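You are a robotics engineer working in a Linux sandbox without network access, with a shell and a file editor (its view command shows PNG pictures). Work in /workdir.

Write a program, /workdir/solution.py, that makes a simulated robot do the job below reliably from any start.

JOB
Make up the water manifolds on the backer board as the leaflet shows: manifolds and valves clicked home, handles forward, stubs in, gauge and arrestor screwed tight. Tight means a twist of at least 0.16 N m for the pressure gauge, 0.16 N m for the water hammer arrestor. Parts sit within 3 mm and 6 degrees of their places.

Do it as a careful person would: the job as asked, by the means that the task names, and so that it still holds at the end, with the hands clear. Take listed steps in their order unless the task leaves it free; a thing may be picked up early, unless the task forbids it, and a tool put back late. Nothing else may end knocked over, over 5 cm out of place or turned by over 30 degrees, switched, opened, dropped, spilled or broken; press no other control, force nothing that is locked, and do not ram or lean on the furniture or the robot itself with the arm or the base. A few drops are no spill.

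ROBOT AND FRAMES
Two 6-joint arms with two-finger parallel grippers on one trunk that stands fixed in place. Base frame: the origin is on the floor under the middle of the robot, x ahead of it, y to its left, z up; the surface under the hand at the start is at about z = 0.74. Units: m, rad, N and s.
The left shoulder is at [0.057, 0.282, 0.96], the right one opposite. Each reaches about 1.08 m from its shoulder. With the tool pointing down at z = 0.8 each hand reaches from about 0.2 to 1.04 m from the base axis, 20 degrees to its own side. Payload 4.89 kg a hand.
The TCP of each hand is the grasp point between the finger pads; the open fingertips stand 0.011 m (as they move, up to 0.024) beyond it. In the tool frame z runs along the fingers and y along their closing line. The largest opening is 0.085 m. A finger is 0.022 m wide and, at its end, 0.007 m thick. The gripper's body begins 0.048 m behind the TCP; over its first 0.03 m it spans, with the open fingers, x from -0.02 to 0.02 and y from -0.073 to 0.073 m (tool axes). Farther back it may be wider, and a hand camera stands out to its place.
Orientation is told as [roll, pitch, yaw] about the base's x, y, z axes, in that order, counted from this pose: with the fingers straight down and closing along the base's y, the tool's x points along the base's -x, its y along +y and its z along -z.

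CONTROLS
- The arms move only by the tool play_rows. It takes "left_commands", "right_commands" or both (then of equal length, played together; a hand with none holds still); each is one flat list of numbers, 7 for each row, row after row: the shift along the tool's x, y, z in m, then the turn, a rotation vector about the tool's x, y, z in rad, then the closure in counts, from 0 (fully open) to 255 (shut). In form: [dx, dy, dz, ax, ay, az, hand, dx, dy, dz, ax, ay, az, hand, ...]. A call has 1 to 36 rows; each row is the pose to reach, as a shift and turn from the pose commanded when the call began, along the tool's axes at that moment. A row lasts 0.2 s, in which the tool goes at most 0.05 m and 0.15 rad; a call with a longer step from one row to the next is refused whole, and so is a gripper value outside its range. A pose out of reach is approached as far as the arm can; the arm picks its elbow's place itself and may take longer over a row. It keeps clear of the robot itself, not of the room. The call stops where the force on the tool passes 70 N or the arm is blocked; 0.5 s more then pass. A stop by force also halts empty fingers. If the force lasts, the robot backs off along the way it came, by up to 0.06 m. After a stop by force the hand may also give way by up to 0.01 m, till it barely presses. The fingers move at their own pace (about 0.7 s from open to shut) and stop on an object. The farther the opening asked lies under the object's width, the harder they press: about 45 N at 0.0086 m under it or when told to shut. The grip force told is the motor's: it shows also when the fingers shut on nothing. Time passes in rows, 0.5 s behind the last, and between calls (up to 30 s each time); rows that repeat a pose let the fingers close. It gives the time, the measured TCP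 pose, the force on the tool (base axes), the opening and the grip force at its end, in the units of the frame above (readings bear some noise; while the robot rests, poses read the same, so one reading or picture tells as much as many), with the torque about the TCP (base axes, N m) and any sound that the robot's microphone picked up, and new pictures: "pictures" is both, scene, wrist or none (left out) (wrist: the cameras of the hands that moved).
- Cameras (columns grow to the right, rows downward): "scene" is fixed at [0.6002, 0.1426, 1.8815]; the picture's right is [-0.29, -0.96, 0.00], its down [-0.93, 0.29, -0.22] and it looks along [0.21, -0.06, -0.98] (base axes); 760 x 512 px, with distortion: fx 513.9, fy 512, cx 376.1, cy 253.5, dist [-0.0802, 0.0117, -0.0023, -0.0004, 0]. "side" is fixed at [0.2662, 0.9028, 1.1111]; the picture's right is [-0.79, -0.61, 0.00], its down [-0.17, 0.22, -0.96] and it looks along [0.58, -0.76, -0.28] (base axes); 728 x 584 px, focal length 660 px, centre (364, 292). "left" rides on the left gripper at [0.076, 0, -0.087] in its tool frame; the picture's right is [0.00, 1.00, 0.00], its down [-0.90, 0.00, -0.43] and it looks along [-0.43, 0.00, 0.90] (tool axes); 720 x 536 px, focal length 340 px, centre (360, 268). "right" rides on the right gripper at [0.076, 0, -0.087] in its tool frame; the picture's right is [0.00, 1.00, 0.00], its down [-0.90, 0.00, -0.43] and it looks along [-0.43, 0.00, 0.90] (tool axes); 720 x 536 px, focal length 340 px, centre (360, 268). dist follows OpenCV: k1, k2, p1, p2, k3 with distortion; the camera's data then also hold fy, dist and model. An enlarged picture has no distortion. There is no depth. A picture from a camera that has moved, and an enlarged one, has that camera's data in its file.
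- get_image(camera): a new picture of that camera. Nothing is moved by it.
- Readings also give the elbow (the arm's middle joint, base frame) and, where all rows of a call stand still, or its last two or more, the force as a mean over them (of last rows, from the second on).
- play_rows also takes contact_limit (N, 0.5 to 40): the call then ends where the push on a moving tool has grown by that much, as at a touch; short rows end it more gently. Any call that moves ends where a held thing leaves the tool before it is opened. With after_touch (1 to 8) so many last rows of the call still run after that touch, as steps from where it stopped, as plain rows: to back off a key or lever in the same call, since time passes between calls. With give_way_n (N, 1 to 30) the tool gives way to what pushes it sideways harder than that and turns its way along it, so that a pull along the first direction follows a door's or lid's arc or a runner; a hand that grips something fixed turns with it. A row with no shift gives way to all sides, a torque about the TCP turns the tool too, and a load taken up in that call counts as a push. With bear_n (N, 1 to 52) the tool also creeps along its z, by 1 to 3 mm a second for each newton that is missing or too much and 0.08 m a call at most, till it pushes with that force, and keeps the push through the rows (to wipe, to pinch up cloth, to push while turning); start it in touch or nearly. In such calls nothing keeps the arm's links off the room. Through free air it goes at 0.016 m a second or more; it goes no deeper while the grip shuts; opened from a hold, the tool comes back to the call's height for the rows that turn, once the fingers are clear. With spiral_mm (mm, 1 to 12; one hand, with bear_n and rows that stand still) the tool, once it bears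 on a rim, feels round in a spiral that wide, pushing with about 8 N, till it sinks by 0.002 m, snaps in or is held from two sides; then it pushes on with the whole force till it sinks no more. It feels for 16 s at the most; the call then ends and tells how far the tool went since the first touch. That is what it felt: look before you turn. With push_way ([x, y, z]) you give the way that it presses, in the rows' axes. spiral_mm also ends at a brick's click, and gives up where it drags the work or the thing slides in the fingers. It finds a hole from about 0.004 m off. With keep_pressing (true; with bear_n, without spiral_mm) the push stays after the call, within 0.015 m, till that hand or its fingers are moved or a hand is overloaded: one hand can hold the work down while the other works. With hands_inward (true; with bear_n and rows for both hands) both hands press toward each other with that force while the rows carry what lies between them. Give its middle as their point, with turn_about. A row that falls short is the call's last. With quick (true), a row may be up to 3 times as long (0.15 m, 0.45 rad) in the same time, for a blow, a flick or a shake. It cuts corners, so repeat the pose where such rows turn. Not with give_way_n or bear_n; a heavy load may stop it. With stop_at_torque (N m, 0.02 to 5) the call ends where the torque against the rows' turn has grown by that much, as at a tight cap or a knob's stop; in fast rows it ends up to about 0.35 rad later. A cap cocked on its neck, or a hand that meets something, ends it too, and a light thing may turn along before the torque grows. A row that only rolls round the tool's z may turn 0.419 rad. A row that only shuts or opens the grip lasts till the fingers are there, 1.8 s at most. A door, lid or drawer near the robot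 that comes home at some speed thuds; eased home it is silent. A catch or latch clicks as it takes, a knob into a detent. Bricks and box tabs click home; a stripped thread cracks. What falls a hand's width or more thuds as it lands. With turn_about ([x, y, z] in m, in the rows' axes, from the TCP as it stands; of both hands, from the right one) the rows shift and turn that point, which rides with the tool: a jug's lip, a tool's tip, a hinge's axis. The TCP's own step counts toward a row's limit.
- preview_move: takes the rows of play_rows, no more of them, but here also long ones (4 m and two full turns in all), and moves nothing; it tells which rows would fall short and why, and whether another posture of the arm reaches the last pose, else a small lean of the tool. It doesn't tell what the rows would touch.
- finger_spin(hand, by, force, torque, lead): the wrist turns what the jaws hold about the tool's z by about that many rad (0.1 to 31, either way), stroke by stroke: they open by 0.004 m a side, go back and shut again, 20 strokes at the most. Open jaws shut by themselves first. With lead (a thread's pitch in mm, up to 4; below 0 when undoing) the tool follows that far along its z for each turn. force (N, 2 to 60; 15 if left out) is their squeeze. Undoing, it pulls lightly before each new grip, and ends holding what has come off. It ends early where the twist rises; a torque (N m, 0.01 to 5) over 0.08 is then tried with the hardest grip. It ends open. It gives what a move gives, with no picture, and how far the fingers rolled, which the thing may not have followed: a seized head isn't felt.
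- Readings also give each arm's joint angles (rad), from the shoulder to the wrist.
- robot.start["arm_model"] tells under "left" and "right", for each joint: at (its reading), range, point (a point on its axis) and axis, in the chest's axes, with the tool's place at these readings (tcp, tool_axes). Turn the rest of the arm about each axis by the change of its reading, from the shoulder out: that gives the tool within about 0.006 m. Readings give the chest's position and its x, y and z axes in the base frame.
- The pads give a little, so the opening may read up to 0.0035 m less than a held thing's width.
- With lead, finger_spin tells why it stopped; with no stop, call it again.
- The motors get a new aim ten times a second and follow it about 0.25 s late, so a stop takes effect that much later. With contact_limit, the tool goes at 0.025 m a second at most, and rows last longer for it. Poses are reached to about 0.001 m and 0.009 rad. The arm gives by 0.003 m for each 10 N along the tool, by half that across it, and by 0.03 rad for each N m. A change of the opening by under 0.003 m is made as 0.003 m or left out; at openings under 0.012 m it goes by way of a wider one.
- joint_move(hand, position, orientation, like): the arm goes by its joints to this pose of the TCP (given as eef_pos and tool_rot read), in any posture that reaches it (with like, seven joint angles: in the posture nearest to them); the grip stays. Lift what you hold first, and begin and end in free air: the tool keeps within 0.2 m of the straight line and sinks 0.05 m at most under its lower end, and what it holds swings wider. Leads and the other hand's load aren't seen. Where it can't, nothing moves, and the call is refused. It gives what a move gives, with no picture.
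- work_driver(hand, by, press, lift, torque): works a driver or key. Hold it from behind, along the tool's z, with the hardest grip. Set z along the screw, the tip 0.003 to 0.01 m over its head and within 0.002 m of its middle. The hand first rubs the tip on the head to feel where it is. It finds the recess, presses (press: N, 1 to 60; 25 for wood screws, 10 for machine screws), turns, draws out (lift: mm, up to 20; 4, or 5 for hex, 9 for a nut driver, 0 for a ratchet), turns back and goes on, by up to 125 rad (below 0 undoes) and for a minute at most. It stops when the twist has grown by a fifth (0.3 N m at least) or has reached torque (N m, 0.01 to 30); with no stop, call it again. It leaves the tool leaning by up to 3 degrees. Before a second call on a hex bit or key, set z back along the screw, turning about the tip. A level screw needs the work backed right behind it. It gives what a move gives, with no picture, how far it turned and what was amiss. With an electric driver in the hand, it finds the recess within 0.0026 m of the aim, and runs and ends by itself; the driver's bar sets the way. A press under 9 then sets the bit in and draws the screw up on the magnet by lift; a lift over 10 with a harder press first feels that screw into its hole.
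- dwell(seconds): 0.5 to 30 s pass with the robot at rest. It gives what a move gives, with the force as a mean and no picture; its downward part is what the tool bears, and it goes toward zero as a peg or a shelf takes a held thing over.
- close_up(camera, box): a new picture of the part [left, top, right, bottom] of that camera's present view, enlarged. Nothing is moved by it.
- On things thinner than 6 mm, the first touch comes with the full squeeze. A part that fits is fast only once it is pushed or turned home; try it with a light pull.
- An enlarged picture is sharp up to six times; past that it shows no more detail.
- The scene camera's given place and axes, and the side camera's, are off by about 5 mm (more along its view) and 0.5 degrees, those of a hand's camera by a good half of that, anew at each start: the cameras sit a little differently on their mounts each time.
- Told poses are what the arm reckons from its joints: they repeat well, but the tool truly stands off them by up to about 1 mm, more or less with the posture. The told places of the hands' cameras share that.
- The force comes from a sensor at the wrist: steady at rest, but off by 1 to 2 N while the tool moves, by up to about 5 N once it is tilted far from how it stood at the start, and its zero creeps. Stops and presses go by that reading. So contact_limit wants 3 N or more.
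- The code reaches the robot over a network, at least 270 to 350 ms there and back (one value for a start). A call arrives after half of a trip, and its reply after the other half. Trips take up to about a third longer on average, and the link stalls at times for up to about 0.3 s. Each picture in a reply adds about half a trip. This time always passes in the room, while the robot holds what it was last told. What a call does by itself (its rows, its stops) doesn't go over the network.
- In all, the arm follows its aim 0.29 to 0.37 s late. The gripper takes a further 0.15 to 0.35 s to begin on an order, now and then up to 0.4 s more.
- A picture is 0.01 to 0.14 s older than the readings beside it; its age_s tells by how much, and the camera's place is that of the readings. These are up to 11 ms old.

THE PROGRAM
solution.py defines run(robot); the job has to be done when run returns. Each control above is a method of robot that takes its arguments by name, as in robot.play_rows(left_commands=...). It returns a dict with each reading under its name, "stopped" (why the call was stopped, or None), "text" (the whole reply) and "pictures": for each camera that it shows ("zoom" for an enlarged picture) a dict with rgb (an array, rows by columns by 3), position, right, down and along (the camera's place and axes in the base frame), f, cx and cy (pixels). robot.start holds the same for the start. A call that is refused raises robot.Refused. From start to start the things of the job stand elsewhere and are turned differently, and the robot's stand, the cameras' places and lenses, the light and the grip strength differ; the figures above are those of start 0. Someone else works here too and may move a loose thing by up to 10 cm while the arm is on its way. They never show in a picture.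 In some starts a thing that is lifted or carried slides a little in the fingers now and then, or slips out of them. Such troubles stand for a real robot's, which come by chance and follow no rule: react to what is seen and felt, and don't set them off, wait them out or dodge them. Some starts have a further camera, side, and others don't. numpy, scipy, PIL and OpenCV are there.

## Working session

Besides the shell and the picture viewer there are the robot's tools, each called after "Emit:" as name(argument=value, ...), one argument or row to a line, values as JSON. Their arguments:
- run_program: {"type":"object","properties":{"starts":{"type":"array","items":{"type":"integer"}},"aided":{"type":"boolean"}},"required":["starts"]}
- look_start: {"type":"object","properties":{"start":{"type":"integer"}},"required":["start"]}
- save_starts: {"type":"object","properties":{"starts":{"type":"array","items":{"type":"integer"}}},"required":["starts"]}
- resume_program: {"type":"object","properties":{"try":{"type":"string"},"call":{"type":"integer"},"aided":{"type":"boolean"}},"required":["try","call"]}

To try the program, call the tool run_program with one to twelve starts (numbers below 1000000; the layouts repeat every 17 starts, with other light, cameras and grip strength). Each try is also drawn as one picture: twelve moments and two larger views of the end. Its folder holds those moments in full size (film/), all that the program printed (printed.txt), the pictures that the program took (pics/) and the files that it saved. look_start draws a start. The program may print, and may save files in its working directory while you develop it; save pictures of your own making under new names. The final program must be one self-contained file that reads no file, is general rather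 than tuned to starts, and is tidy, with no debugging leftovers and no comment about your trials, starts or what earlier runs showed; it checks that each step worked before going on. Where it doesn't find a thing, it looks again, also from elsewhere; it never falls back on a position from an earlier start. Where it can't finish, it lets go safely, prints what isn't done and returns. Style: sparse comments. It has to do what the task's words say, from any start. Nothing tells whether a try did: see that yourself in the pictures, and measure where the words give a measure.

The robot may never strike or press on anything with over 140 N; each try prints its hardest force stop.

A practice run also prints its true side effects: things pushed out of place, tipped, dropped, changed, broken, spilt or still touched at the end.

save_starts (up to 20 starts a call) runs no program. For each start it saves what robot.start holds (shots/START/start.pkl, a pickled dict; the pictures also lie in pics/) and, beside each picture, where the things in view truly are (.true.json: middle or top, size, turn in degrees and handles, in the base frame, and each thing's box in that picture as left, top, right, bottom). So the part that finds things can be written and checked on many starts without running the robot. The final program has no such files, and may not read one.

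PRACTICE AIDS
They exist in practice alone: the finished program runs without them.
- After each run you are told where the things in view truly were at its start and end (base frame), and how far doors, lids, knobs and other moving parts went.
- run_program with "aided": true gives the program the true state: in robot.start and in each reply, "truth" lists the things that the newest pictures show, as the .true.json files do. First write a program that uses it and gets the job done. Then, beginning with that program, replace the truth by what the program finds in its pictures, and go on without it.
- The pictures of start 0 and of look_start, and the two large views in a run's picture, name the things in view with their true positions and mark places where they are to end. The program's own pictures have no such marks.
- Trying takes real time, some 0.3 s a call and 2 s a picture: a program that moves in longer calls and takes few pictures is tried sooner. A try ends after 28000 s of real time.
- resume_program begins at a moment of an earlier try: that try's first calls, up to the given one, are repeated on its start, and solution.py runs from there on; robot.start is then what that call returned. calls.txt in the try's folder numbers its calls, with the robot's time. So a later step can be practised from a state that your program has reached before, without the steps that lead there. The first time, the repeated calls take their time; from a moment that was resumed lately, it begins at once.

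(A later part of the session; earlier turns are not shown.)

```bash
cd /workdir && sed -n 420,860p solution.py
```

```text
        """How well the colours suit each pose: each stuff where it belongs, and not just outside."""
        index, bare = (probes[..., :count] for probes in shape.probes)
        area = np.bincount(shape.skin_stuff)[shape.skin_stuff[index[:, 0]]]
        index = index.ravel()
        stuff, halo = shape.skin_stuff[index], shape.skin[index] + 4 * MM * shape.skin_normal[index]
        outside = (shape.distance(halo) > 3 * MM) & (stuff != WOOD) & (stuff != BLACK)
        scores = []
        for T in np.array_split(poses, len(poses) // 1500 + 1):
            at = apply(T, shape.skin[index])
            facing = (shape.skin_normal[index] @ np.swapaxes(T[:, :3, :3], 1, 2) * unit(self.view.eye - at)).sum(-1)
            like, seen = self.read(at, stuff)
            shown = bare[((apply(inv(T), self.view.eye) - shape.middle) @ BEARINGS.T).argmax(1)]
            weight = np.maximum(facing.reshape(shown.shape) * shown, 1e-6)
            match = (np.where(seen, like, 0.4).reshape(weight.shape) * weight).sum(2) / weight.sum(2)
            share = np.sqrt(weight.sum(2) * area)
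            leak = ramp(self.read(apply(T, halo), stuff)[0], 0.5, 1)
            rim = np.maximum(0.4 - abs(facing), 0) * outside
            scores.append(np.exp((share * np.log(match + 0.02)).sum(1) / share.sum(1))
                          * (1 - 0.8 * (leak * rim).sum(1) / (rim.sum(1) + 1e-6)))
        return np.concatenate(scores)

    def spots(self, stuff, z, pitch, area):
        v, u = np.nonzero(self.map[..., stuff] > 0.55)
        points = self.view.at_height(np.c_[u, v] * self.scale, z)
        points = points[((points[:, :2] > area[0]) & (points[:, :2] < area[1])).all(1)]
        return points[np.unique((points[:, :2] / pitch).round() @ [1, 1e5], return_index=True)[1]]


def nudged(shape, T, twists):
    """Poses turned about the shape's middle and shifted, by twists in base axes."""
    return shift(twists[..., 3:]) @ about(apply(T, shape.middle), spin(twists[..., :3])) @ T


def polish(shape, T, maps, spread, rounds=6, tries=80):
    """Random search for the pose near T that suits the colours best."""
    rng = np.random.default_rng(0)
    for n in range(rounds):
        twists = rng.normal(size=(tries, 6)) * spread * 0.15 ** (n / rounds)
        twists[0] = 0
        poses = nudged(shape, T, twists)
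        scores = np.mean([m.score(shape, poses, 100) for m in maps], axis=0)
        T = poses[scores.argmax()]
    return T, scores.max()


def outline(shape, T, view, blockers, most=450):
    """Visible edge points with their directions along and across, and the stuffs on either side."""
    eye = apply(inv(T), view.eye)
    rays = unit(shape.edge_at - eye)
    front = np.einsum('eki,ei->ek', shape.edge_sides, rays) < 0
    sharp = (shape.edge_sides[:, 0] * shape.edge_sides[:, 1]).sum(1) < 0.6
    keep = (front[:, 0] != front[:, 1]) | (front.all(1) & sharp)
    keep &= (abs((rays * shape.edge_way).sum(1)) < 0.97) & view.holds(view.project(apply(T, shape.edge_at)), 4)
    index = np.random.default_rng(0).permutation(np.flatnonzero(keep))[:2 * most]
    at, way = shape.edge_at[index], shape.edge_way[index]
    across = unit(np.cross(way, rays[index]))
    depth, solid = shape.cast(eye, unit(np.vstack([at + s * 0.3 * MM * across for s in (0, -1, 1)]) - eye))
    solid = solid.reshape(3, -1)[1:].T
    keep = (depth[:len(at)] > norm(at - eye, axis=1) - 0.5 * MM) & (solid == shape.edge_solid[index, None]).any(1)
    at, way, across = apply(T, at), way @ T[:3, :3].T, across @ T[:3, :3].T
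    keep &= ~view.hidden(np.vstack([at + s * 1.5 * MM * across for s in (-1, 1)]), blockers).reshape(2, -1).any(0)
    keep = np.flatnonzero(keep)[:most]
    return at[keep], way[keep], across[keep], np.where(solid < 0, UNKNOWN, shape.stuff[solid])[keep]


def match_edges(shape, T, view, blockers, reach):
    """For each outline point: the plane of the picture's edge, the distance to it, and a weight."""
    at, way, across, stuff = outline(shape, T, view, blockers)
    if not len(at):
        return at, at, np.zeros(0), np.zeros(0)
    step = max(reach / 8, 0.7 * view.pixel(at.mean(0)))
    level, offsets = view.level(at.mean(0), step), np.arange(-12, 13)
    line = at[:, None] + offsets[:, None] * step * across[:, None]
    rgb = np.mean([view.colours(view.project(line + s * min(2 * step, 0.7 * MM) * way[:, None]), level)
                   for s in (-1, 0, 1)], axis=0)
    like, rows = view.likeness(rgb), np.arange(len(at))
    side = like[rows, :, stuff[:, 0]] - like[rows, :, stuff[:, 1]]
    change = np.clip(ndimage.correlate1d(side, [1, 1, 1, 0, 0, 0, -1, -1, -1], axis=1) / 3, 0, 1)
    slope = norm(np.gradient(rgb, axis=1), axis=2)
    contrast = ramp(slope / (ndimage.uniform_filter1d(rgb.mean(2), 7, axis=1) + 30), 0.01, 0.25) ** 0.5
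    peak = (slope == ndimage.maximum_filter1d(slope, 3, axis=1)) & (abs(offsets) < 10)
    merit = peak * contrast * (0.25 + 0.75 * change)
    best = np.clip((merit * np.exp(-offsets ** 2 / 90)).argmax(1), 1, len(offsets) - 2)
    before, here, after = (slope[rows, best + k] for k in (-1, 0, 1))
    fine = np.clip(0.5 * (after - before) / np.maximum(2 * here - before - after, 1e-6), -1, 1)
    normal = unit(np.cross(way, at + ((offsets[best] + fine) * step)[:, None] * across - view.eye))
    return at, normal, ((view.eye - at) * normal).sum(1), merit[rows, best]


def robust_step(jacobian, miss, weight, scale, pull, spread):
    """Least squares with outliers played down and a prior that pulls the step towards `pull`."""
    step = np.zeros(jacobian.shape[1])
    for s in (3, 2, 1.4, 1, 1):
        w = weight / (1 + ((miss - jacobian @ step) / (s * scale)) ** 2) ** 2 / (scale + 0.4 * MM) ** 2
        step = np.linalg.solve(jacobian.T * w @ jacobian + np.diag(spread ** -2.0),
                               jacobian.T * w @ miss + pull / spread ** 2)
    return step


def fit(shape, T, views, spread, blockers, reaches):
    """Draws the shape's outline onto the pictures' edges. Gives the pose and its edge support."""
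    first = T
    for reach in np.array(reaches) * MM:
        middle = apply(T, shape.middle)
        matches = [match_edges(shape, T, view, blockers, reach) for view in views]
        scale = np.concatenate([np.full(len(m[0]), max(reach / 5, view.pixel(middle)))
                                for m, view in zip(matches, views)])
        at, normal, miss, weight = map(np.concatenate, zip(*matches))
        if len(at) < 15:
            return T, 0.0
        jacobian = np.c_[np.cross(at - middle, normal), normal]
        pull = np.r_[rotvec(first @ inv(T)), apply(first, shape.middle) - middle]
        step = robust_step(jacobian, miss, weight, scale, pull, spread)
        T = nudged(shape, T, step)
    return T, np.mean((abs(miss - jacobian @ step) < scale + 0.3 * MM) & (weight > 0.05))


def in_sight(shape, T, view, blockers):
    """Skin points that the view shows, and their share of those that it would show with nothing in the way."""
    at = apply(T, shape.skin)
    index = np.flatnonzero((shape.skin_normal @ T[:3, :3].T * unit(view.eye - at)).sum(1) > 0.3)[:900]
    index = index[shape.shows(apply(inv(T), view.eye), shape.skin[index])]
    shown = view.holds(view.project(at[index])) & ~view.hidden(at[index], blockers)
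    return index[shown], shown.sum() / max(len(shown), 1)


def colour_match(shape, T, views, blockers=()):
    """How far the visible solids have the colours that they should have."""
    found, solids = [], []
    for view in views:
        index = in_sight(shape, T, view, blockers)[0]
        index = index[shape.skin_stuff[index] != UNKNOWN]
        if len(index):
            at = apply(T, shape.skin[index])
            rgb = view.colours(view.project(at[None]), view.level(at[0], 0.7 * MM))[0]
            solids += list(shape.skin_solid[index])
            found += list(view.likeness(rgb)[np.arange(len(index)), shape.skin_stuff[index]])
    if len(solids) < 10:
        return 0.0
    count = np.bincount(solids)
    match = np.bincount(solids, found) / np.maximum(count, 1)
    return np.exp(np.average(np.log(0.12 + 0.88 * match), weights=np.sqrt(count)))


def fit_mount(shape, T, views, mount, blockers=()):
    """Fits the pose of a thing that lies flat together with the error of a hand camera's mount."""
    first, spread = T, np.r_[[0.1] * 3, 0.05, 0.05, 0.1 * MM, [0.4 * DEG] * 3, [3 * MM] * 3]
    for reach in np.array([9, 6, 4, 3, 2, 1.5, 1.5]) * MM:
        middle, rows = apply(T, shape.middle), []
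        for view in views:
            at, normal, miss, weight = match_edges(shape, T, view, blockers, reach)
            local, way = apply(inv(view.frame), at), normal @ view.frame[:3, :3]
            rows.append((np.c_[np.cross(at - middle, normal), normal, -np.cross(local, way), -way], miss, weight))
        pull = np.r_[np.zeros(5), apply(first, shape.middle)[2] - middle[2], -rotvec(mount), -mount[:3, 3]]
        step = robust_step(*map(np.concatenate, zip(*rows)), max(reach / 4, 0.8 * MM), pull, spread)
        T, mount = nudged(shape, T, step[:6]), mount @ shift(step[9:]) @ spin(step[6:9])
        for view in views:
            view.frame = view.told @ mount
    return T, mount


# ---------------------------------------------------------------- one arm

JOINT_LOW = np.array([-1.6, -1.2, 0.2, -0.9, 0.4, -2.88])
JOINT_HIGH = np.array([0.98, 1.8, 2.5, 4.4, np.pi - 0.4, 2.88])
FULL_WIDTH = 0.085
SHUT = 0.0


def paced(path, pace=1.0):
    """Row poses along a fine path, easing in and out."""
    moves = inv(path[:-1]) @ path[1:]
    load = np.maximum(norm(moves[:, :3, 3], axis=1) / 0.046, norm(rotvec(moves), axis=1) / 0.138) / pace
    along = np.r_[0, np.cumsum(load + 1e-9)]
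    for count in itertools.count(1):
        k = np.arange(count)
        speed = np.minimum(np.minimum(0.45 * (k + 1), 0.3 * (count - k)), 1)
        if speed.sum() >= along[-1]:
            break
    place = np.interp(np.cumsum(speed) / speed.sum() * along[-1], along, np.arange(len(path)))
    index = np.minimum(place.astype(int), len(path) - 2)
    return [between(path[i], path[i + 1], p - i) for i, p in zip(index, place)]


class Arm:
    def __init__(self, robot, name):
        self.robot, self.name, self.side = robot, name, 1 if name == 'left' else -1
        model = robot.start['arm_model'][name]
        points, axes = np.array(model['point']), np.array(model['axis'])
        self.base = points[0] + np.round(robot.start['chest position'], 3)
        self.upper, self.fore = (norm(np.cross(points[b] - points[a], axes[1])) for a, b in ((1, 3), (3, 4)))
        self.offset, self.wrist = abs((points[5] - points[0]) @ axes[1]), abs((points[6] - points[5]) @ axes[5])
        self.hand = abs((model['tcp'] - points[5]) @ axes[6])
        self.home = shift([0.33, self.side * 0.3, 1.11]) @ DOWN
        self.heard, self.popped = '', False
        self.note(robot.start)
        self.opening = FULL_WIDTH
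        self.picture = robot.start['pictures'][name]
        self.camera_places = [inv(self.tool) @ camera_pose(self.picture)]
        self.mount = np.eye(4)
        self.held, self.in_hand = None, None

    def note(self, reply):
        self.reply = reply
        self.heard += str(reply.get('heard', ''))
        self.popped |= 'pop' in str(reply.get('heard', ''))
        axes = Rotation.from_euler('xyz', reply[self.name + '_tool_rot']).as_matrix()
        self.tool = pose(axes, reply[self.name + '_eef_pos']) @ DOWN
        self.width = reply[self.name + '_width']
        self.force = np.array(reply.get(self.name + '_mean force', reply[self.name + '_wrist_force']))

    @property
    def told_camera(self):
        places = np.array(self.camera_places)
        return pose(Rotation.from_matrix(places[:, :3, :3]).mean().as_matrix(), places[:, :3, 3].mean(0))

    @property
    def camera(self):
        """The hand camera's place in the tool frame."""
        return self.told_camera @ self.mount

    def joints(self, T):
        """Joint angles for tool poses in the working posture, and whether they are within reach."""
        centre = T[..., :3, 3] - self.hand * T[..., :3, 2] - self.base
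        out = np.maximum(np.hypot(centre[..., 0], centre[..., 1]), 2 * self.offset)
        heading = np.arctan2(centre[..., 1], centre[..., 0]) + self.side * np.arcsin(self.offset / out)
        local = turn(EZ, -heading) @ T
        pitch = np.arctan2(-local[..., 0, 2], -local[..., 2, 2])
        roll = np.arcsin(np.clip(local[..., 1, 2], -1, 1))
        r = np.sqrt(out ** 2 - self.offset ** 2) - self.wrist * np.cos(pitch)
        h = centre[..., 2] + self.wrist * np.sin(pitch)
        bend = np.clip((r * r + h * h - self.upper ** 2 - self.fore ** 2) / (2 * self.upper * self.fore), -1, 1)
        elbow = np.arccos(bend)
        lift = np.arctan2(r, h) - np.arctan2(self.fore * np.sin(elbow), self.upper + self.fore * bend)
        rest = turn(EX, -roll) @ turn(EY, -pitch) @ local @ DOWN
        q = np.stack([-self.side * heading, lift, elbow, lift + elbow - pitch, np.pi / 2 + self.side * roll,
                      self.side * np.arctan2(rest[..., 1, 0], rest[..., 0, 0])], axis=-1)
        return q, ((q > JOINT_LOW) & (q < JOINT_HIGH)).all(-1)

    def links(self, q):
        """The tool's pose and the middles of the elbow and the three wrist joints."""
        q = np.moveaxis(q, -1, 0)
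        upper = shift(self.base) @ turn(EZ, -self.side * q[0]) @ turn(EY, q[1])
        elbow = upper @ shift(self.upper * EZ) @ turn(EY, q[2])
        first = elbow @ shift(self.fore * EZ) @ turn(EY, -q[3])
        second = first @ shift(-self.side * self.offset * EY)
        third = second @ shift(self.wrist * EX) @ turn(EX, self.side * (q[4] - np.pi / 2))
        tool = third @ turn(EZ, self.side * q[5]) @ DOWN @ shift(self.hand * EZ)
        return tool, [joint[..., :3, 3] for joint in (elbow, first, second, third)]

    def leaned(self, T, angle):
        """Tool poses leaned about the TCP so that the wrist comes nearer."""
        outward = unit((T[..., :3, 3] - self.base) * [1, 1, 0])
        return pose((spin(np.cross(outward, EZ) * angle) @ T)[..., :3, :3], T[..., :3, 3])

    def within_reach(self, T):
        poses = self.leaned(T, np.arange(0, 13, 2)[:, None] * DEG)
        return poses[self.joints(poses)[1].argmax()]

    def path(self, start, end, straight):
        """Tool poses from start to end, turning as the joints would."""
        a, b = self.joints(np.array([start, end]))[0]
        count = int(abs(b - a).sum() / 0.03) + 2
        tools = self.links(np.linspace(a, b, count))[0]
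        if straight:
            tools[:, :3, 3] = np.linspace(start[:3, 3], end[:3, 3], count)
        tools[0], tools[-1] = start, end
        return tools

    def call(self, control, **arguments):
        """Runs one control; gives the reason for a stop, if any."""
        try:
            self.note(control(**arguments))
        except self.robot.Refused as refusal:
            raise Setback(f'a move was refused: {refusal}')
        return self.reply['stopped']

    def play(self, poses, opening=None, **options):
        if opening is not None:
            self.opening = opening
        closure = int(np.clip(round(255 * (1 - self.opening / FULL_WIDTH)), 0, 255))
        start = self.tool
        for k in range(0, len(poses), 36):
            steps = inv(start) @ np.array(poses[k:k + 36])
            rows = np.c_[steps[:, :3, 3], rotvec(steps), np.full(len(steps), closure)]
            stopped = self.call(self.robot.play_rows, **{self.name + '_commands': rows.ravel().tolist()}, **options)
            if self.held and 'left the tool' in str(stopped):
                self.call(self.robot.play_rows, **{self.name + '_commands': [0, 0, 0, 0, 0, 0, closure] * 5})
            if self.held and self.width < 5 * MM:
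                part, self.held = self.held, None
                part.left_at(self.tool @ self.in_hand)
                raise Lost(part, 'slipped out')
            if stopped:
                return stopped
            start = start @ steps[-1]

    def glide(self, goal, pace=1.0, **options):
        goal = self.within_reach(goal)
        return self.play(paced(between(self.tool, goal, np.linspace(0, 1, 9)), pace) + [goal], **options)

    def creep(self, offset, limit=4):
        """Moves slowly until it touches something."""
        count = int(norm(offset) / (1.3 * MM)) + 1
        return self.play(shift(np.outer(np.arange(1, count + 1) / count, offset)) @ self.tool, contact_limit=limit)

    def bear(self, force, rows=10, **options):
        way = -self.tool[2, :3]
        self.play([self.tool] * rows, bear_n=force, push_way=way.tolist(), **options)

    def unload(self, idle):
        """Takes back the push that the arm still has on the work."""
        for _ in range(4):
            push, along = self.force - idle, self.tool[:3, 2]
            if norm(push) < 4.5:
                break
            self.play([shift(0.16 * MM * (push + (push @ along) * along)) @ self.tool] * 2)

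    def grip(self, opening):
        self.play([self.tool], opening)
        self.play([self.tool])


# ---------------------------------------------------------------- the things on the bench

BENCH_WIDTH, BLOCK_TOP, STUB_HEIGHT = 1.235, 36 * MM, 57 * MM
HOLES = np.array([(x, y, 0) for x in (-55, 0, 55) for y in (-27.5, 27.5)]) * MM
UPRIGHT, LYING = np.eye(4), turn(EY, -90 * DEG)
RESTING = np.r_[1.5 * DEG, 1.5 * DEG, 10 * DEG, 8 * MM, 8 * MM, 1 * MM]
ANYHOW = np.r_[[10 * DEG] * 3, [8 * MM] * 3]
ON_BOARD = np.r_[0.3 * DEG, 0.3 * DEG, 2 * DEG, 4 * MM, 4 * MM, 1 * MM]
FOUND, LIKELY, SURE = 0.52, 0.62, 0.72
Hold = collections.namedtuple('Hold', 'at width cost frame rolls firm', defaults=(0, UPRIGHT, 24, True))


class Kind:
    """A sort of thing: its shape, how it lies as a rule and after a fall, and where it can be gripped."""

    def __init__(self, name, shape, stuff, rests=(UPRIGHT,), falls=(), holds=(), sort=None):
        self.name, self.shape, self.stuff, self.holds, self.sort = name, shape, stuff, holds, sort
        self.round = sort in ('screw', 'stub')
        self.twins = (UPRIGHT, DOWN) if sort in ('valve', 'stub') else (UPRIGHT,)
        self.rests, self.falls = ([self.rested(R) for R in poses] for poses in (rests, falls))

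    def rested(self, T):
        """The same attitude, resting on the plane z = 0 over the origin."""
        T = pose(T[:3, :3], np.zeros(3)) @ shift(-self.shape.middle)
        return shift(-apply(T, self.shape.corners)[:, 2].min() * EZ) @ T

    def nearest(self, T, like):
        """Of the poses that come to the same as T, the one most like the given one."""
        T = max((T @ twin for twin in self.twins), key=lambda U: np.sum(U[:3, :3] * like[:3, :3]))
        R = inv(T) @ like
        return T @ turn(EZ, self.round * np.arctan2(R[1, 0] - R[0, 1], R[0, 0] + R[1, 1]))

    def guesses(self, stuffs, rest, floor, area):
        """Resting poses that put the thing's telling colour on a spot of that colour."""
        shape = self.shape
        yaws = np.arange(0, 2 * np.pi, np.clip(7 * MM / shape.radius, 3 * DEG, 15 * DEG))
        pitch = max(7 * MM, shape.radius / 20)
        if self.round and abs(rest[2, 2]) > 0.99:
            yaws, pitch = yaws[:1], 2.5 * MM
        upward = np.where(shape.skin_stuff == self.stuff, shape.skin_normal @ rest[2, :3], -2)
        own = apply(rest, shape.skin[upward > upward.max() - 0.4])
        own = own[own[:, 2] > own[:, 2].max() - 12 * MM]
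        anchor = own[norm(own - own.mean(0), axis=1).argmin()]
        spots = stuffs.spots(self.stuff, floor + anchor[2], pitch, area)
        return (shift(spots)[:, None] @ turn(EZ, yaws) @ shift(-anchor) @ rest).reshape(-1, 4, 4)

    def search(self, view, floor, area, count=1, known=(), terrain=None):
        """Up to `count` things of this kind as (pose, sureness). With a terrain they may have fallen on it."""
        shape = self.shape
        stuffs = StuffMap(view, np.r_[np.mean(area, axis=0), floor], known, np.clip(shape.radius / 30, 1 * MM, 3 * MM))
        ways = itertools.product(self.rests + self.falls * bool(terrain), np.arange(4 if terrain else 1) * 17.5 * MM)
        poses = []
        for rest, height in ways:
            batch = self.guesses(stuffs, rest, floor + height, area)
            if terrain and len(batch):
                room = terrain.room(terrain.fine, apply(batch, shape.skin[:40]))
                batch = batch[(room < 10 * MM) & ((room > -12 * MM) | (height == 0))]
            if len(batch) > 3000:
                batch = batch[np.argsort(-stuffs.score(shape, batch, 12))[:max(3000, len(batch) // 20)]]
            poses.append(batch)
        poses = np.concatenate(poses)
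        return self.best(poses, view, stuffs, count, known, bool(terrain)) if len(poses) else []

    def best(self, poses, view, stuffs, count, known, fallen):
        shape, found = self.shape, []
        scores, middles = stuffs.score(shape, poses, 60), apply(poses, shape.middle)
        spread = np.r_[np.array([fallen, fallen, 1]) * 5 * MM / shape.radius, 4 * MM, 4 * MM, 0]
        for tries in range(count + 8):
            if scores.max() < 0.1 or sum(sure > SURE for _, sure in found) >= count and tries > count:
                break
            here, tried = norm((middles - middles[scores.argmax()])[:, :2], axis=1) < 30 * MM, []
            while len(tried) < 4 and (scores * here).max() > 0.05:
                T = poses[(scores * here).argmax()]
                alike = np.max([np.einsum('nij,ij->n', poses[:, :3, :3], (T @ twin)[:3, :3]) for twin in self.twins], 0)
                scores[here & (alike > 2.3)] = 0
                T = polish(shape, T, [stuffs], spread, 4, 50)[0]
                tried.append(self.refine(T, [view], ANYHOW if fallen else RESTING, known, True))
            scores[here] = 0
            T, sure = max(tried, key=lambda pair: pair[1])
            sure *= 0.6 + 0.4 * ramp(in_sight(shape, T, view, known)[1], 0.2, 0.6)
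            rivals = [pair for pair in found if norm(apply(T, shape.middle) - apply(pair[0], shape.middle)) < 0.025]
            if sure > max([FOUND] + [other for _, other in rivals]):
                found = [pair for pair in found if not any(pair is rival for rival in rivals)] + [(T, sure)]
        return sorted(found, key=lambda pair: -pair[1])[:count]

    def fitted(self, T, views, spread, blockers=(), reaches=(5, 3, 1.8, 1, 0.8)):
        """The fitted pose and how sure that is, from 0 to 1."""
        T, support = fit(self.shape, T, views, spread, blockers, reaches)
        return T, np.sqrt(support * colour_match(self.shape, T, views, blockers))

    def refine(self, T, views, spread, blockers=(), loose=False):
        """The best fit over the turns of a hexagon."""
        turns = turn(EZ, np.arange(3 if self.sort == 'screw' else 1) * 20 * DEG)
        return max((self.fitted(T @ R, views, spread, blockers) for R in turns), key=lambda pair: pair[1])

    def relocate(self, T, views, spread, blockers=(), loose=False):
        """The better of a close and a wide fit. Where both are poor, it searches by colour."""
        best = max(self.fitted(T, views, spread, blockers, (1.5, 1, 0.8)),
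                   self.refine(T, views, spread, blockers, loose), key=lambda pair: pair[1])
        if best[1] < SURE + 0.1:
            maps = [StuffMap(view, apply(T, self.shape.middle), blockers) for view in views]
            reach = np.r_[np.minimum(spread[:3], 7 * MM / self.shape.radius), spread[3:]]
            other = self.refine(polish(self.shape, T, maps, reach)[0], views, spread, blockers, loose)
            best = other if other[1] > best[1] + 0.02 else best
        return best


class ValveKind(Kind):
    """A valve's body looks the same from all sides, so only its handle tells how it is turned."""

    def __init__(self, name, shape, stuff, *ways):
        super().__init__(name, shape, stuff, *ways, sort='valve')
        solids = list(zip(shape.solids, shape.stuff))
        self.handle = Kind(name, Shape([solids[STEM], solids[HANDLE]], 2), stuff)
        self.trunk = Shape([solid for k, solid in enumerate(solids) if k not in (STEM, HANDLE)], 6)

    def handle_hidden(self, T, views, blockers):
        """From 0 where a view shows the handle well, to 1 where none shows it."""
        shown = [self.shape.skin_solid[in_sight(self.shape, T, view, blockers)[0]] for view in views]
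```

```bash
cd /workdir && sed -n 860,1300p solution.py
```

```text
        shown = [self.shape.skin_solid[in_sight(self.shape, T, view, blockers)[0]] for view in views]
        return ramp(max((solids == HANDLE).sum() for solids in shown), 8, 3)

    def handle_match(self, T, views, blockers):
        return self.handle.fitted(T, views, ANYHOW / 300, [*blockers, (self.trunk, T)], (0.8,))[1]

    def refine(self, T, views, spread, blockers=(), loose=False):
        """A loose valve's handle may be on any side."""
        def doubt(U):
            return 0.15 * self.handle_hidden(U, views, blockers)

        T, sure = self.fitted(T, views, spread, blockers)
        if loose and FOUND / 2 < sure < SURE + 0.08 + doubt(T):
            turned = np.array([about(T[:3, 3], turn(EZ, np.pi)) @ T, *T @ turn(EZ, np.arange(1, 18) * 20 * DEG)])
            lows = apply(turned, self.shape.corners)[..., 2].min(1)
            turned = turned[lows > lows[0] - 4 * MM]
            U = max(turned, key=lambda U: colour_match(self.shape, U, views, blockers) - doubt(U))
            U, other = self.fitted(U, views, spread, blockers)
            if other - doubt(U) > sure - doubt(T) + 0.03:
                return U, other
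        return T, sure

    def relocate(self, T, views, spread, blockers=(), loose=False):
        """Where the handle suits the views less than the body does, other turns are tried."""
        T, sure = super().relocate(T, views, spread, blockers, loose)
        match = self.handle_match(T, views, blockers)
        if sure > FOUND and match < SURE:
            starts = T @ turn(EZ, np.array([0, 12, -12, 25, -25, 40, -40, 60, -60]) * DEG)
            fits = [self.fitted(U, views, np.r_[ANYHOW[:3], spread[3:]], blockers) for U in starts]
            matches = [self.handle_match(U, views, blockers) * (other > sure - 0.02) for U, other in fits]
            if max(matches) > max(LIKELY, match + 0.12):
                return fits[np.argmax(matches)]
        return T, sure


class Thing:
    def __init__(self, kind):
        self.kind, self.shape, self.name = kind, kind.shape, kind.name
        self.T = self.place = self.columns = self.handled = None
        self.pushed_from = []

    def left_at(self, T):
        self.T = self.handled = T

    def seen_at(self, T):
        """Takes a sighting over. Of two like ends, the top is the one that it was; parts are laid out with x up."""
        if self.handled is not None:
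            T = self.kind.nearest(T, self.handled)
        elif T[2, 0] < -0.5:
            T = T @ self.kind.twins[-1]
        if self.kind.round and abs(T[2, 2]) < 0.95:
            T = T @ turn(EZ, np.arctan2(T[2, 1], T[2, 0]))
        self.T, self.handled = T, None if self.handled is None else T

    @property
    def middle(self):
        return apply(self.T, self.shape.middle)

    @property
    def body(self):
        return self.shape, self.T


def make_kinds():
    """All kinds, the easiest to recognise first."""
    def lying(rolls, slopes):
        return [turn(EY, slope * DEG) @ LYING @ turn(EZ, roll * DEG) for roll in rolls for slope in slopes]

    colours, sides = ((BLUE, 'cold'), (RED, 'hot')), turn(EX, np.array([-90, 90]) * DEG)
    kinds = {'board': Kind('backer board', board_shape(), BLUE),
             'leaflet': Kind('leaflet', leaflet_shape(), WOOD),
             'block': Kind('stub block', Shape([(box((-86, 86), (-56, 56), (0, 36)), WOOD)], 8), WOOD)}
    for colour, word in colours:
        middle = LENGTH[colour] / 2 - 5
        holds = [Hold((middle + x, 0, 15), 26, abs(x) / 50, rolls=2) for x in (0, -25, 25)]
        holds += [Hold((middle + x, 0, 13), 26, 0.5, side, 2) for side in sides for x in (-28, 28)]
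        holds.append(Hold((middle, 0, 47), 16, 1.5))
        kinds['manifold', colour] = Kind(word + ' manifold', manifold_shape(colour), colour, [UPRIGHT, *sides],
                                         turn(EX, np.array([-120, -55, 55, 120]) * DEG), holds, 'manifold')
    for colour, word in colours:
        holds = [Hold((0, 0, 21), 25, 0, turn(EZ, 22.5 * DEG), 8), Hold((0, 0, 21), 26.3, 0.2, firm=False),
                 Hold((0, 0, -21), 26.3, 0.2, DOWN, firm=False), Hold((0, 0, 0), 26.3, 2, rolls=12, firm=False),
                 *(Hold((0, 0, 0), 64, 3, side, 2, False) for side in sides)]
        kinds['valve', colour] = ValveKind(word + ' valve', valve_shape(colour), colour, [UPRIGHT, *lying([8], [0])],
                                           lying([35, 62, 90], [0]) + lying([8, -35, -75], [-26, 26]), holds)
    holds = [Hold((0, 0, 50), 28), Hold((0, 0, 32), 28, 0.15), Hold((0, 0, 68), 28, 0.6),
             Hold((0, 0, 7), 23, 3, DOWN, firm=False)]
    kinds['arrestor'] = Kind('water hammer arrestor', arrestor_shape(), COPPER, [UPRIGHT, LYING],
                             [DOWN, *lying([0], [-22, 22])], holds, 'screw')
    kinds['gauge'] = Kind('pressure gauge', gauge_shape(), WHITE, falls=lying([0], [55]),
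                          holds=[Hold((0, 0, 32), 43), Hold((0, 0, 7), 23, 3, firm=False)], sort='screw')
    kinds['fallen gauge'] = Kind('pressure gauge', gauge_shape(), BRASS, [LYING, DOWN], lying([0], [-25, 25]),
                                 sort='screw')
    for colour, word in colours:
        places = ((28, 0, 24), (42, 2, 24), (35, 2, 2), (21, 1, 2), (14, 1, 2), (7, 1, 2), (0, 1, 2))
        holds = [Hold((0, 0, z * end[2, 2]), 16, cost, end, rolls, z == 28)
                 for end in (UPRIGHT, DOWN) for z, cost, rolls in places]
        kinds['stub', colour] = Kind(word + ' stub', stub_shape(colour), colour, [UPRIGHT, LYING],
                                     lying([0], [20, 45]), holds, 'stub')
        kinds['stub top', colour] = Kind(word + ' stub', stub_shape(colour, -21), colour, sort='stub')
    return kinds


def grid(xs, ys, z):
    x, y = np.meshgrid(xs, ys, indexing='ij')
    return np.stack([x, y, np.full(x.shape, z)], axis=-1)


def bench_tint(views, top, bodies):
    """The bench top's colour in these views of one camera."""
    points, colours = grid(np.arange(0.6, 1.0, 0.006), np.arange(-0.5, 0.55, 0.006), top).reshape(-1, 3), []
    for view in views:
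        seen = points[view.holds(view.project(points))]
        colours += [view.colours(view.project(seen[None]))[0][~view.hidden(seen, bodies)]] if len(seen) else []
    colours = np.vstack([*colours, np.zeros((0, 3))])
    return np.median(colours if len(colours) > 50 else views[0].levels[3].reshape(-1, 3), axis=0)


def find_edges(view, top):
    """The bench's front, right and left edges."""
    def rise(points):
        uv = view.project(points)
        rgb = np.log(view.colours(uv, view.level(points[0, 0], 4 * MM)) + 4)
        warm = np.ma.masked_array(2 * (rgb[..., 0] - rgb[..., 2]) + rgb[..., 1], ~view.holds(uv))
        steps = np.ma.median(np.clip(warm[6:] - warm[:-6], -0.8, 0.8), axis=1).filled(0)
        return np.pad(ndimage.uniform_filter1d(steps, 5), 3)
    xs, ys = np.arange(0.3, 0.72, 0.003), np.arange(-0.8, -0.42, 0.003)
    front = xs[rise(grid(xs, np.arange(-0.48, 0.48, 0.01), top)).argmax()]
    ends = [rise(grid(np.arange(0.04, 0.45, 0.01) + front, ys + d, top).swapaxes(0, 1)) for d in (0, BENCH_WIDTH)]
    right = ys[(ends[0] - ends[1]).argmax()]
    return front, right, right + BENCH_WIDTH


def find_leaflet(view, top, known):
    """Matches the pattern of the leaflet's drawings and blank margins."""
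    def sheet_points(patches):
        rng = np.random.default_rng(0)
        points = [rng.uniform((u0, v0, 0), (u1, v1, 0), (int(np.sqrt((u1 - u0) * (v1 - v0)) / 3), 3))
                  for u0, u1, v0, v1 in patches]
        return apply(LEAFLET_LEAN, np.vstack(points) * MM)
    stuffs = StuffMap(view, np.array([1.0, 0, top]), size=3 * MM)
    grey = view.levels[int(np.log2(stuffs.scale))][..., 1] + 1
    paper = cv2.morphologyEx(grey, cv2.MORPH_CLOSE, np.ones((35, 35)))
    stuffs.map[..., BLACK] = cv2.blur(ramp(grey / paper, 0.8, 0.5), (3, 3))
    for shape, T in known:
        stuffs.blank(stuffs.open, apply(T, shape.corners))
    ink, blank = sheet_points(LEAFLET_INK), sheet_points(LEAFLET_BLANK)

    def score(poses):
        (dark, seen), (soiled, clear) = (stuffs.read(apply(poses, points), BLACK) for points in (ink, blank))
        return np.where(seen, dark, 0.35).mean(-1) - np.where(clear, soiled, 0.15).mean(-1)

    best, span = shift([1.0, 0, top]) @ turn(EZ, -90 * DEG), np.array([0.3, 0.3, 30 * DEG])
    for count in (41, 11, 11):
        steps = np.linspace(-1, 1, count)
        places = shift(grid(steps * span[0], steps * span[1], 0).reshape(-1, 3))
        poses = np.array([places @ best @ turn(EZ, yaw) for yaw in np.linspace(-1, 1, 11) * span[2]])
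        scores = np.array([score(row) for row in poses])
        best, span = poses.reshape(-1, 4, 4)[scores.argmax()], span * [4 / count, 4 / count, 0.3]
    return best if scores.max() > 0.25 else None


# ---------------------------------------------------------------- obstacles

ARM_RADIUS = 0.078


class Terrain:
    """Heights of everything on the bench, with growing margins: fine, coarse, ample and wide (for the arm)."""
    CELL, LOW, CELLS = 2 * MM, np.array([0.1, -0.9]), (700, 900)

    def __init__(self, things, top, wall, cramped=False):
        self.wall = wall
        self.fine = np.full(self.CELLS, top + 1 * MM, np.float32)
        for thing in things:
            for cells, heights in self.columns(thing):
                self.fine[cells] = np.maximum(self.fine[cells], heights)
        self.coarse = self.widened(self.fine, 1) if cramped else self.widened(self.fine, 4) + 5 * MM
        self.ample = self.widened(self.fine, 9) + 16 * MM

    def wide(self):
        spread = norm(grid(*[np.arange(-9, 10) * 4 * self.CELL] * 2, 0), axis=-1)
        ball = np.where(spread < ARM_RADIUS, np.sqrt(abs(ARM_RADIUS ** 2 - spread ** 2)), -1)
        heights = ndimage.grey_dilation(self.widened(self.fine, 2)[2::4, 2::4], structure=ball)
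        return heights.repeat(4, 0).repeat(4, 1)

    @staticmethod
    def widened(heights, cells):
        return cv2.dilate(heights, np.ones((2 * cells + 1,) * 2, np.uint8))

    def columns(self, thing):
        if thing.columns is None or thing.columns[0] is not thing.T:
            patches = []
            for corners, planes in zip(thing.shape.solids, thing.shape.planes):
                corners, planes = apply(thing.T, corners)[:, :2], planes @ inv(thing.T)
                low, high = self.cell(corners.min(0) - 4 * MM), self.cell(corners.max(0) + 4 * MM) + 1
                points = grid(*(self.LOW[k] + self.CELL * np.arange(low[k], high[k]) for k in (0, 1)), 0)
                margin = (2.5 - 1.5 * abs(planes[:, 2])) * MM
                up = np.where(abs(planes[:, 2]) < 1e-4, 1e-4, planes[:, 2])
                z = (margin - points @ planes[:, :3].T - planes[:, 3]) / up
                roof, floor = z[..., up > 0].min(-1), z[..., up < 0].max(-1)
                patches.append((np.s_[low[0]:high[0], low[1]:high[1]], np.where(roof > floor, roof, 0)))
            thing.columns = thing.T, patches
        return thing.columns[1]

    def cell(self, xy):
        return np.clip(((xy - self.LOW) / self.CELL + 0.5).astype(int), 0, np.array(self.CELLS) - 1)

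    def height(self, heights, points):
        cell = self.cell(points[..., :2])
        return heights[cell[..., 0], cell[..., 1]]

    def room(self, heights, points):
        """The least clearance of each set of points."""
        return np.minimum(points[..., 2] - self.height(heights, points), points[..., 1] - self.wall).min(-1)


@functools.cache
def gripper_points(width):
    """Points on the pads, on the linkage behind them and on the rest of the hand."""
    shape = gripper_shape(width)
    points = np.vstack([shape.corners, shape.skin, shape.edge_at])
    tip = fingertip(width * MM)

    def thinned(points, pitch):
        return points[np.sort(np.unique((points / pitch).round(), axis=0, return_index=True)[1])]
    near = np.vstack([points[points[:, 2] > tip - 0.001], points[points[:, 2] > tip - 0.036]])
    return thinned(near, 4.5 * MM), thinned(points[points[:, 2] <= tip - 0.036], 16 * MM)


def segment_distance(points, a, b):
    way = (b - a)[..., None, :]
    along = np.clip(((points - a[..., None, :]) * way).sum(-1) / (way * way).sum(-1), 0, 1)
    return norm(points - a[..., None, :] - along[..., None] * way, axis=-1).min(-1)


def arm_room(arm, tools, terrain, give=0.0):
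    """Clearance of wrist and forearm from the room and from the robot itself; and what is in reach."""
    q, reachable = arm.joints(tools)
    elbow, first, second, third = arm.links(q)[1]
    aside = second - first
    forearm = [elbow + share * (first - elbow) for share in np.arange(0, 1, 0.125)]
    wrist = [first - 0.15 * aside, first + 0.5 * aside, second, (second + third) / 2, third]
    balls = np.stack([elbow + aside, elbow + 0.5 * aside, *forearm, *wrist], axis=-2)
    hand = apply(tools, np.array([[0, 0, 0], [0, 0.06, -0.05], [0, -0.06, -0.05], [0.08, 0, -0.1], [0, 0, -0.13]]))
    everything = np.concatenate([balls[..., -len(wrist):, :], hand], axis=-2)
    parked = apply(arm.home, np.array([[0, 0, -0.02], [0, 0, -0.27]])) * [1, -1, 1]
    trunk = np.maximum(everything[..., 0] - 0.29, everything[..., 2] - 1.12).min(-1)
    own = np.min([trunk, segment_distance(hand, elbow, first) - 0.085, segment_distance(everything, *parked) - 0.17], 0)
    room = np.minimum(terrain.room(terrain.wide, balls), balls[..., 1].min(-1) - terrain.wall - 0.06)
    return np.minimum(room, own + give), reachable


def hand_room(tools, opening, terrain):
    """Clearance of the gripper at work, with the fingers allowed close to things."""
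    pads, body = gripper_points(round(opening / MM))
    return np.minimum(terrain.room(terrain.fine, apply(tools, pads)), terrain.room(terrain.coarse, apply(tools, body)))


# ---------------------------------------------------------------- what is where, and getting about

# Ways round obstacles: how far up, how far back towards the shoulder, and whether the tool is set upright.
DETOURS = ((0, 0, 0), (0.03, 0, 0), (0.06, 0, 0), (0.1, 0.02, 0), (0.04, 0.1, 0), (0.15, 0.08, 0), (0.1, 0.2, 0),
           (0.25, 0.25, 0), (0.05, 0, 1), (0.12, 0.03, 1), (0.2, 0.15, 1))


class Seat:
    """Where a part belongs, in the board's frame, and the seat of the part that it goes on."""

    def __init__(self, kind, colour, x, z, host=None):
        self.kind, self.host, self.part = kind, host, None
        self.fast, self.done, self.suspect, self.patience = False, False, False, 36
        self.place = shift(np.array([INLET_END + x, ROW[colour], CLIP_FLOOR + z]) * MM)


def make_seats(kinds):
    """All seats, in the leaflet's order."""
    manifolds = {colour: Seat(kinds['manifold', colour], colour, 0, 0) for colour in (BLUE, RED)}
    screws = [Seat(kinds[key], colour, LENGTH[colour] - 30, BOSS_TOP + 1, manifolds[colour])
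              for key, colour in (('arrestor', RED), ('gauge', BLUE))]
    outlets = [(colour, x) for colour in manifolds for x in OUTLETS[colour]]
    valves = [Seat(kinds['valve', colour], colour, x, 67, manifolds[colour]) for colour, x in outlets]
    stubs = [Seat(kinds['stub', colour], colour, x, 123, valve) for (colour, x), valve in zip(outlets, valves)]
    return [*manifolds.values(), *screws, *valves, *stubs]


class Bench:
    def __init__(self, robot):
        self.robot, self.top = robot, 0.74
        self.arms = [Arm(robot, 'left'), Arm(robot, 'right')]
        self.kinds = make_kinds()
        self.board, self.leaflet, self.block = (Thing(self.kinds[key]) for key in ('board', 'leaflet', 'block'))
        self.seats = make_seats(self.kinds)
        self.parts = [Thing(seat.kind) for seat in self.seats]
        self.front, self.right, self.left = 0.4, -0.7, 0.7
        self.tints, self.scene_mount = {}, np.eye(4)
        self.bad_spots, self.failures, self.cramped = [], [], False
        self.lost, self.unsure = set(), True

    def things(self, *without):
        held = [arm.held for arm in self.arms]
        return [thing for thing in (self.board, self.leaflet, self.block, *self.parts)
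                if thing.T is not None and thing not in without and thing not in held]

    def loose(self):
        return [part for part in self.parts if part.place is None]

    def mounted(self):
        return [part for part in self.parts if part.place is not None]

    def missing(self):
        return [part for part in self.loose() if part.T is None]

    def open_seats(self, kind):
        return [self.board.T @ seat.place for seat in self.seats if seat.kind is kind and seat.part is None
                and self.board.T is not None and (seat.host is None or seat.host.part)]

    def bodies(self, *without):
        return [thing.body for thing in self.things(*without)]

    def terrain(self, *without):
        return Terrain(self.things(*without), self.top, self.right - 0.055, self.cramped)

    def levelled(self, T):
        return shift([T[0, 3], T[1, 3], self.top]) @ turn(EZ, np.arctan2(T[1, 0], T[0, 0]))

    def move_board(self, T):
        self.board.T = self.levelled(T)
        for part in self.mounted():
            part.T = self.board.T @ part.place

    def free_room(self, arm, tools, terrain, heights, width):
        """Clearance of the arm and of what it carries; and what is in reach."""
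        points = np.vstack(gripper_points(round(width / MM)))
        room, reachable = arm_room(arm, tools, terrain, 0.012)
        if arm.held:
            shape = arm.held.shape
            points = np.vstack([points, apply(arm.in_hand, np.vstack([shape.skin[:250], shape.corners[::5]]))])
        return np.minimum(room, terrain.room(heights, apply(tools, points))), reachable

    def route(self, arm, goal, width):
        """The legs of a free way to the goal, as low and as direct as may be. A load stays over the bench."""
        terrain, ends = self.terrain(), np.array([arm.tool, goal])
        brink = min(self.front + 0.05, *ends[:, 0, 3]) - 0.01 if arm.held else 0

        def detour(T, up, back, upright):
            T = about(T[:3, 3], swing(T[:3, 2], -EZ)) @ T if upright else T
            for more in (0, 0.02, 0.05, 0.1) * (up > 0):
                via = arm.within_reach(shift(up * EZ - (back + more) * unit((T[:3, 3] - arm.base) * [1, 1, 0])) @ T)
                if arm.joints(via)[1]:
                    return via
            return T

        @functools.cache
        def leg(a, b, margin):
            heights = getattr(terrain, margin)
            least = np.minimum(self.free_room(arm, ends, terrain, heights, width)[0] - 1.5 * MM, 0)
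            for straight in (True, False):
                path = arm.path(vias[a], vias[b], straight)
                near = norm(path[:, None, :3, 3] - ends[:, :3, 3], axis=2)
                room, reachable = self.free_room(arm, path, terrain, heights, width)
                reachable = (reachable | (near < 0.02).any(1)) & (path[:, 0, 3] > brink)
                if reachable.all() and (room >= ((near < 0.045) * least).min(1)).all():
                    return [path]
            return None

        vias = {(k, way): detour(ends[k], *way) for k in (0, 1) for way in DETOURS}
        for margin in ('ample', 'coarse'):
            for one, two in sorted(itertools.product(DETOURS, repeat=2), key=np.sum):
                stops = list(dict.fromkeys([(0, DETOURS[0]), (0, one), (1, two), (1, DETOURS[0])]))
                if all(leg(a, b, margin) for a, b in zip(stops, stops[1:])):
                    return [leg(a, b, margin)[0] for a, b in zip(stops, stops[1:])]
        raise Blocked(f'there is no free way for the {arm.name} hand')

    def travel(self, arm, goal, opening=None):
        if goal is not arm.home:
            self.park(self.arms[arm is self.arms[0]])
        goal = arm.within_reach(goal)
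        for _ in range(3):
            legs = self.route(arm, goal, max(arm.width, opening or 0))
            stopped = arm.play([row for path in legs for row in paced(path, 0.7 if arm.held else 1)] + [goal], opening)
            far, turned = gap(arm.tool, goal)
            if stopped or far < 8 * MM and turned < 3 * DEG:
                break
        if far > 8 * MM or turned > 3 * DEG:
            raise Blocked(f'the {arm.name} hand did not get there ({stopped})')

    def back_out(self, arm):
        way = unit(unit((arm.home - arm.tool)[:3, 3]) + EZ) if arm.tool[2, 3] > self.top + 0.2 else EZ
        arm.glide(shift(0.04 * way) @ arm.tool, contact_limit=8)

    def park(self, arm):
        for _ in range(7):
            if gap(arm.tool, arm.home)[0] < 0.02:
                return
            try:
                return self.travel(arm, arm.home)
            except Blocked:
                self.back_out(arm)
        raise Setback(f'the {arm.name} hand cannot get clear')


# ---------------------------------------------------------------- looking

class Lookout(Bench):
    def enlarge(self, camera, picture, points, aim=np.eye(4)):
        """An enlarged picture around these points, given how the camera has moved since `picture`."""
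        local = apply(inv(aim @ camera_pose(picture)), points)
        local[:, 2] = np.maximum(local[:, 2], 0.02)
        lens = np.array([[picture['f'], 0, picture['cx']], [0, picture.get('fy', picture['f']), picture['cy']], EZ])
        uv = cv2.projectPoints(local, np.zeros(3), np.zeros(3), lens, picture.get('dist', np.zeros(5)))[0][:, 0]
        size = np.array(picture['rgb'].shape[1::-1])
        uv = np.clip(uv, 0, size)
        half = size / 2 * np.clip((np.ptp(uv, axis=0) / size).max(), 1 / 5, 1)
        middle = np.clip((uv.min(0) + uv.max(0)) / 2, half, size - half)
        corners = np.r_[middle - half, middle + half].round().astype(int).tolist()
        return self.robot.close_up(camera=camera, box=corners)['pictures']['zoom']

    def hand_view(self, arm, points, margin=0.015):
        points = (np.asarray(points)[:, None] + margin * np.vstack([np.eye(3), -np.eye(3)])).reshape(-1, 3)
        picture = self.enlarge(arm.name, arm.picture, points, arm.tool @ arm.camera @ inv(camera_pose(arm.picture)))
        view = View(picture, self.tints.get(arm.name), arm.mount)
        arm.camera_places.append(inv(arm.tool) @ view.told)
        arm.tool = view.told @ inv(arm.told_camera)
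        view.blockers = [(gripper_shape(round(arm.width / MM)), arm.tool)]
        if view.tint is None:
            view.tint = bench_tint([view], self.top, self.bodies())
        return view

    def scene_view(self):
        """The whole bench from the scene camera, in enlarged tiles, with both hands out of the way."""
        for arm in self.arms:
            self.park(arm)
        whole = self.robot.start['pictures']['scene']
        xs, ys = np.linspace(0.4, 1.15, 3), np.linspace(-0.72, 0.75, 5)
        tiles = [grid(xs[i:i + 2] + [-0.02, 0.02], ys[j:j + 2] + [-0.02, 0.02], self.top).reshape(-1, 3)
                 for i in range(2) for j in range(4)]
        bench = grid([0.35, 1.45], [-0.82, 0.82], self.top).reshape(-1, 3)
        local = apply(inv(camera_pose(whole)), bench)
        picture = stitched([self.enlarge('scene', whole, points) for points in (bench, *tiles)],
```

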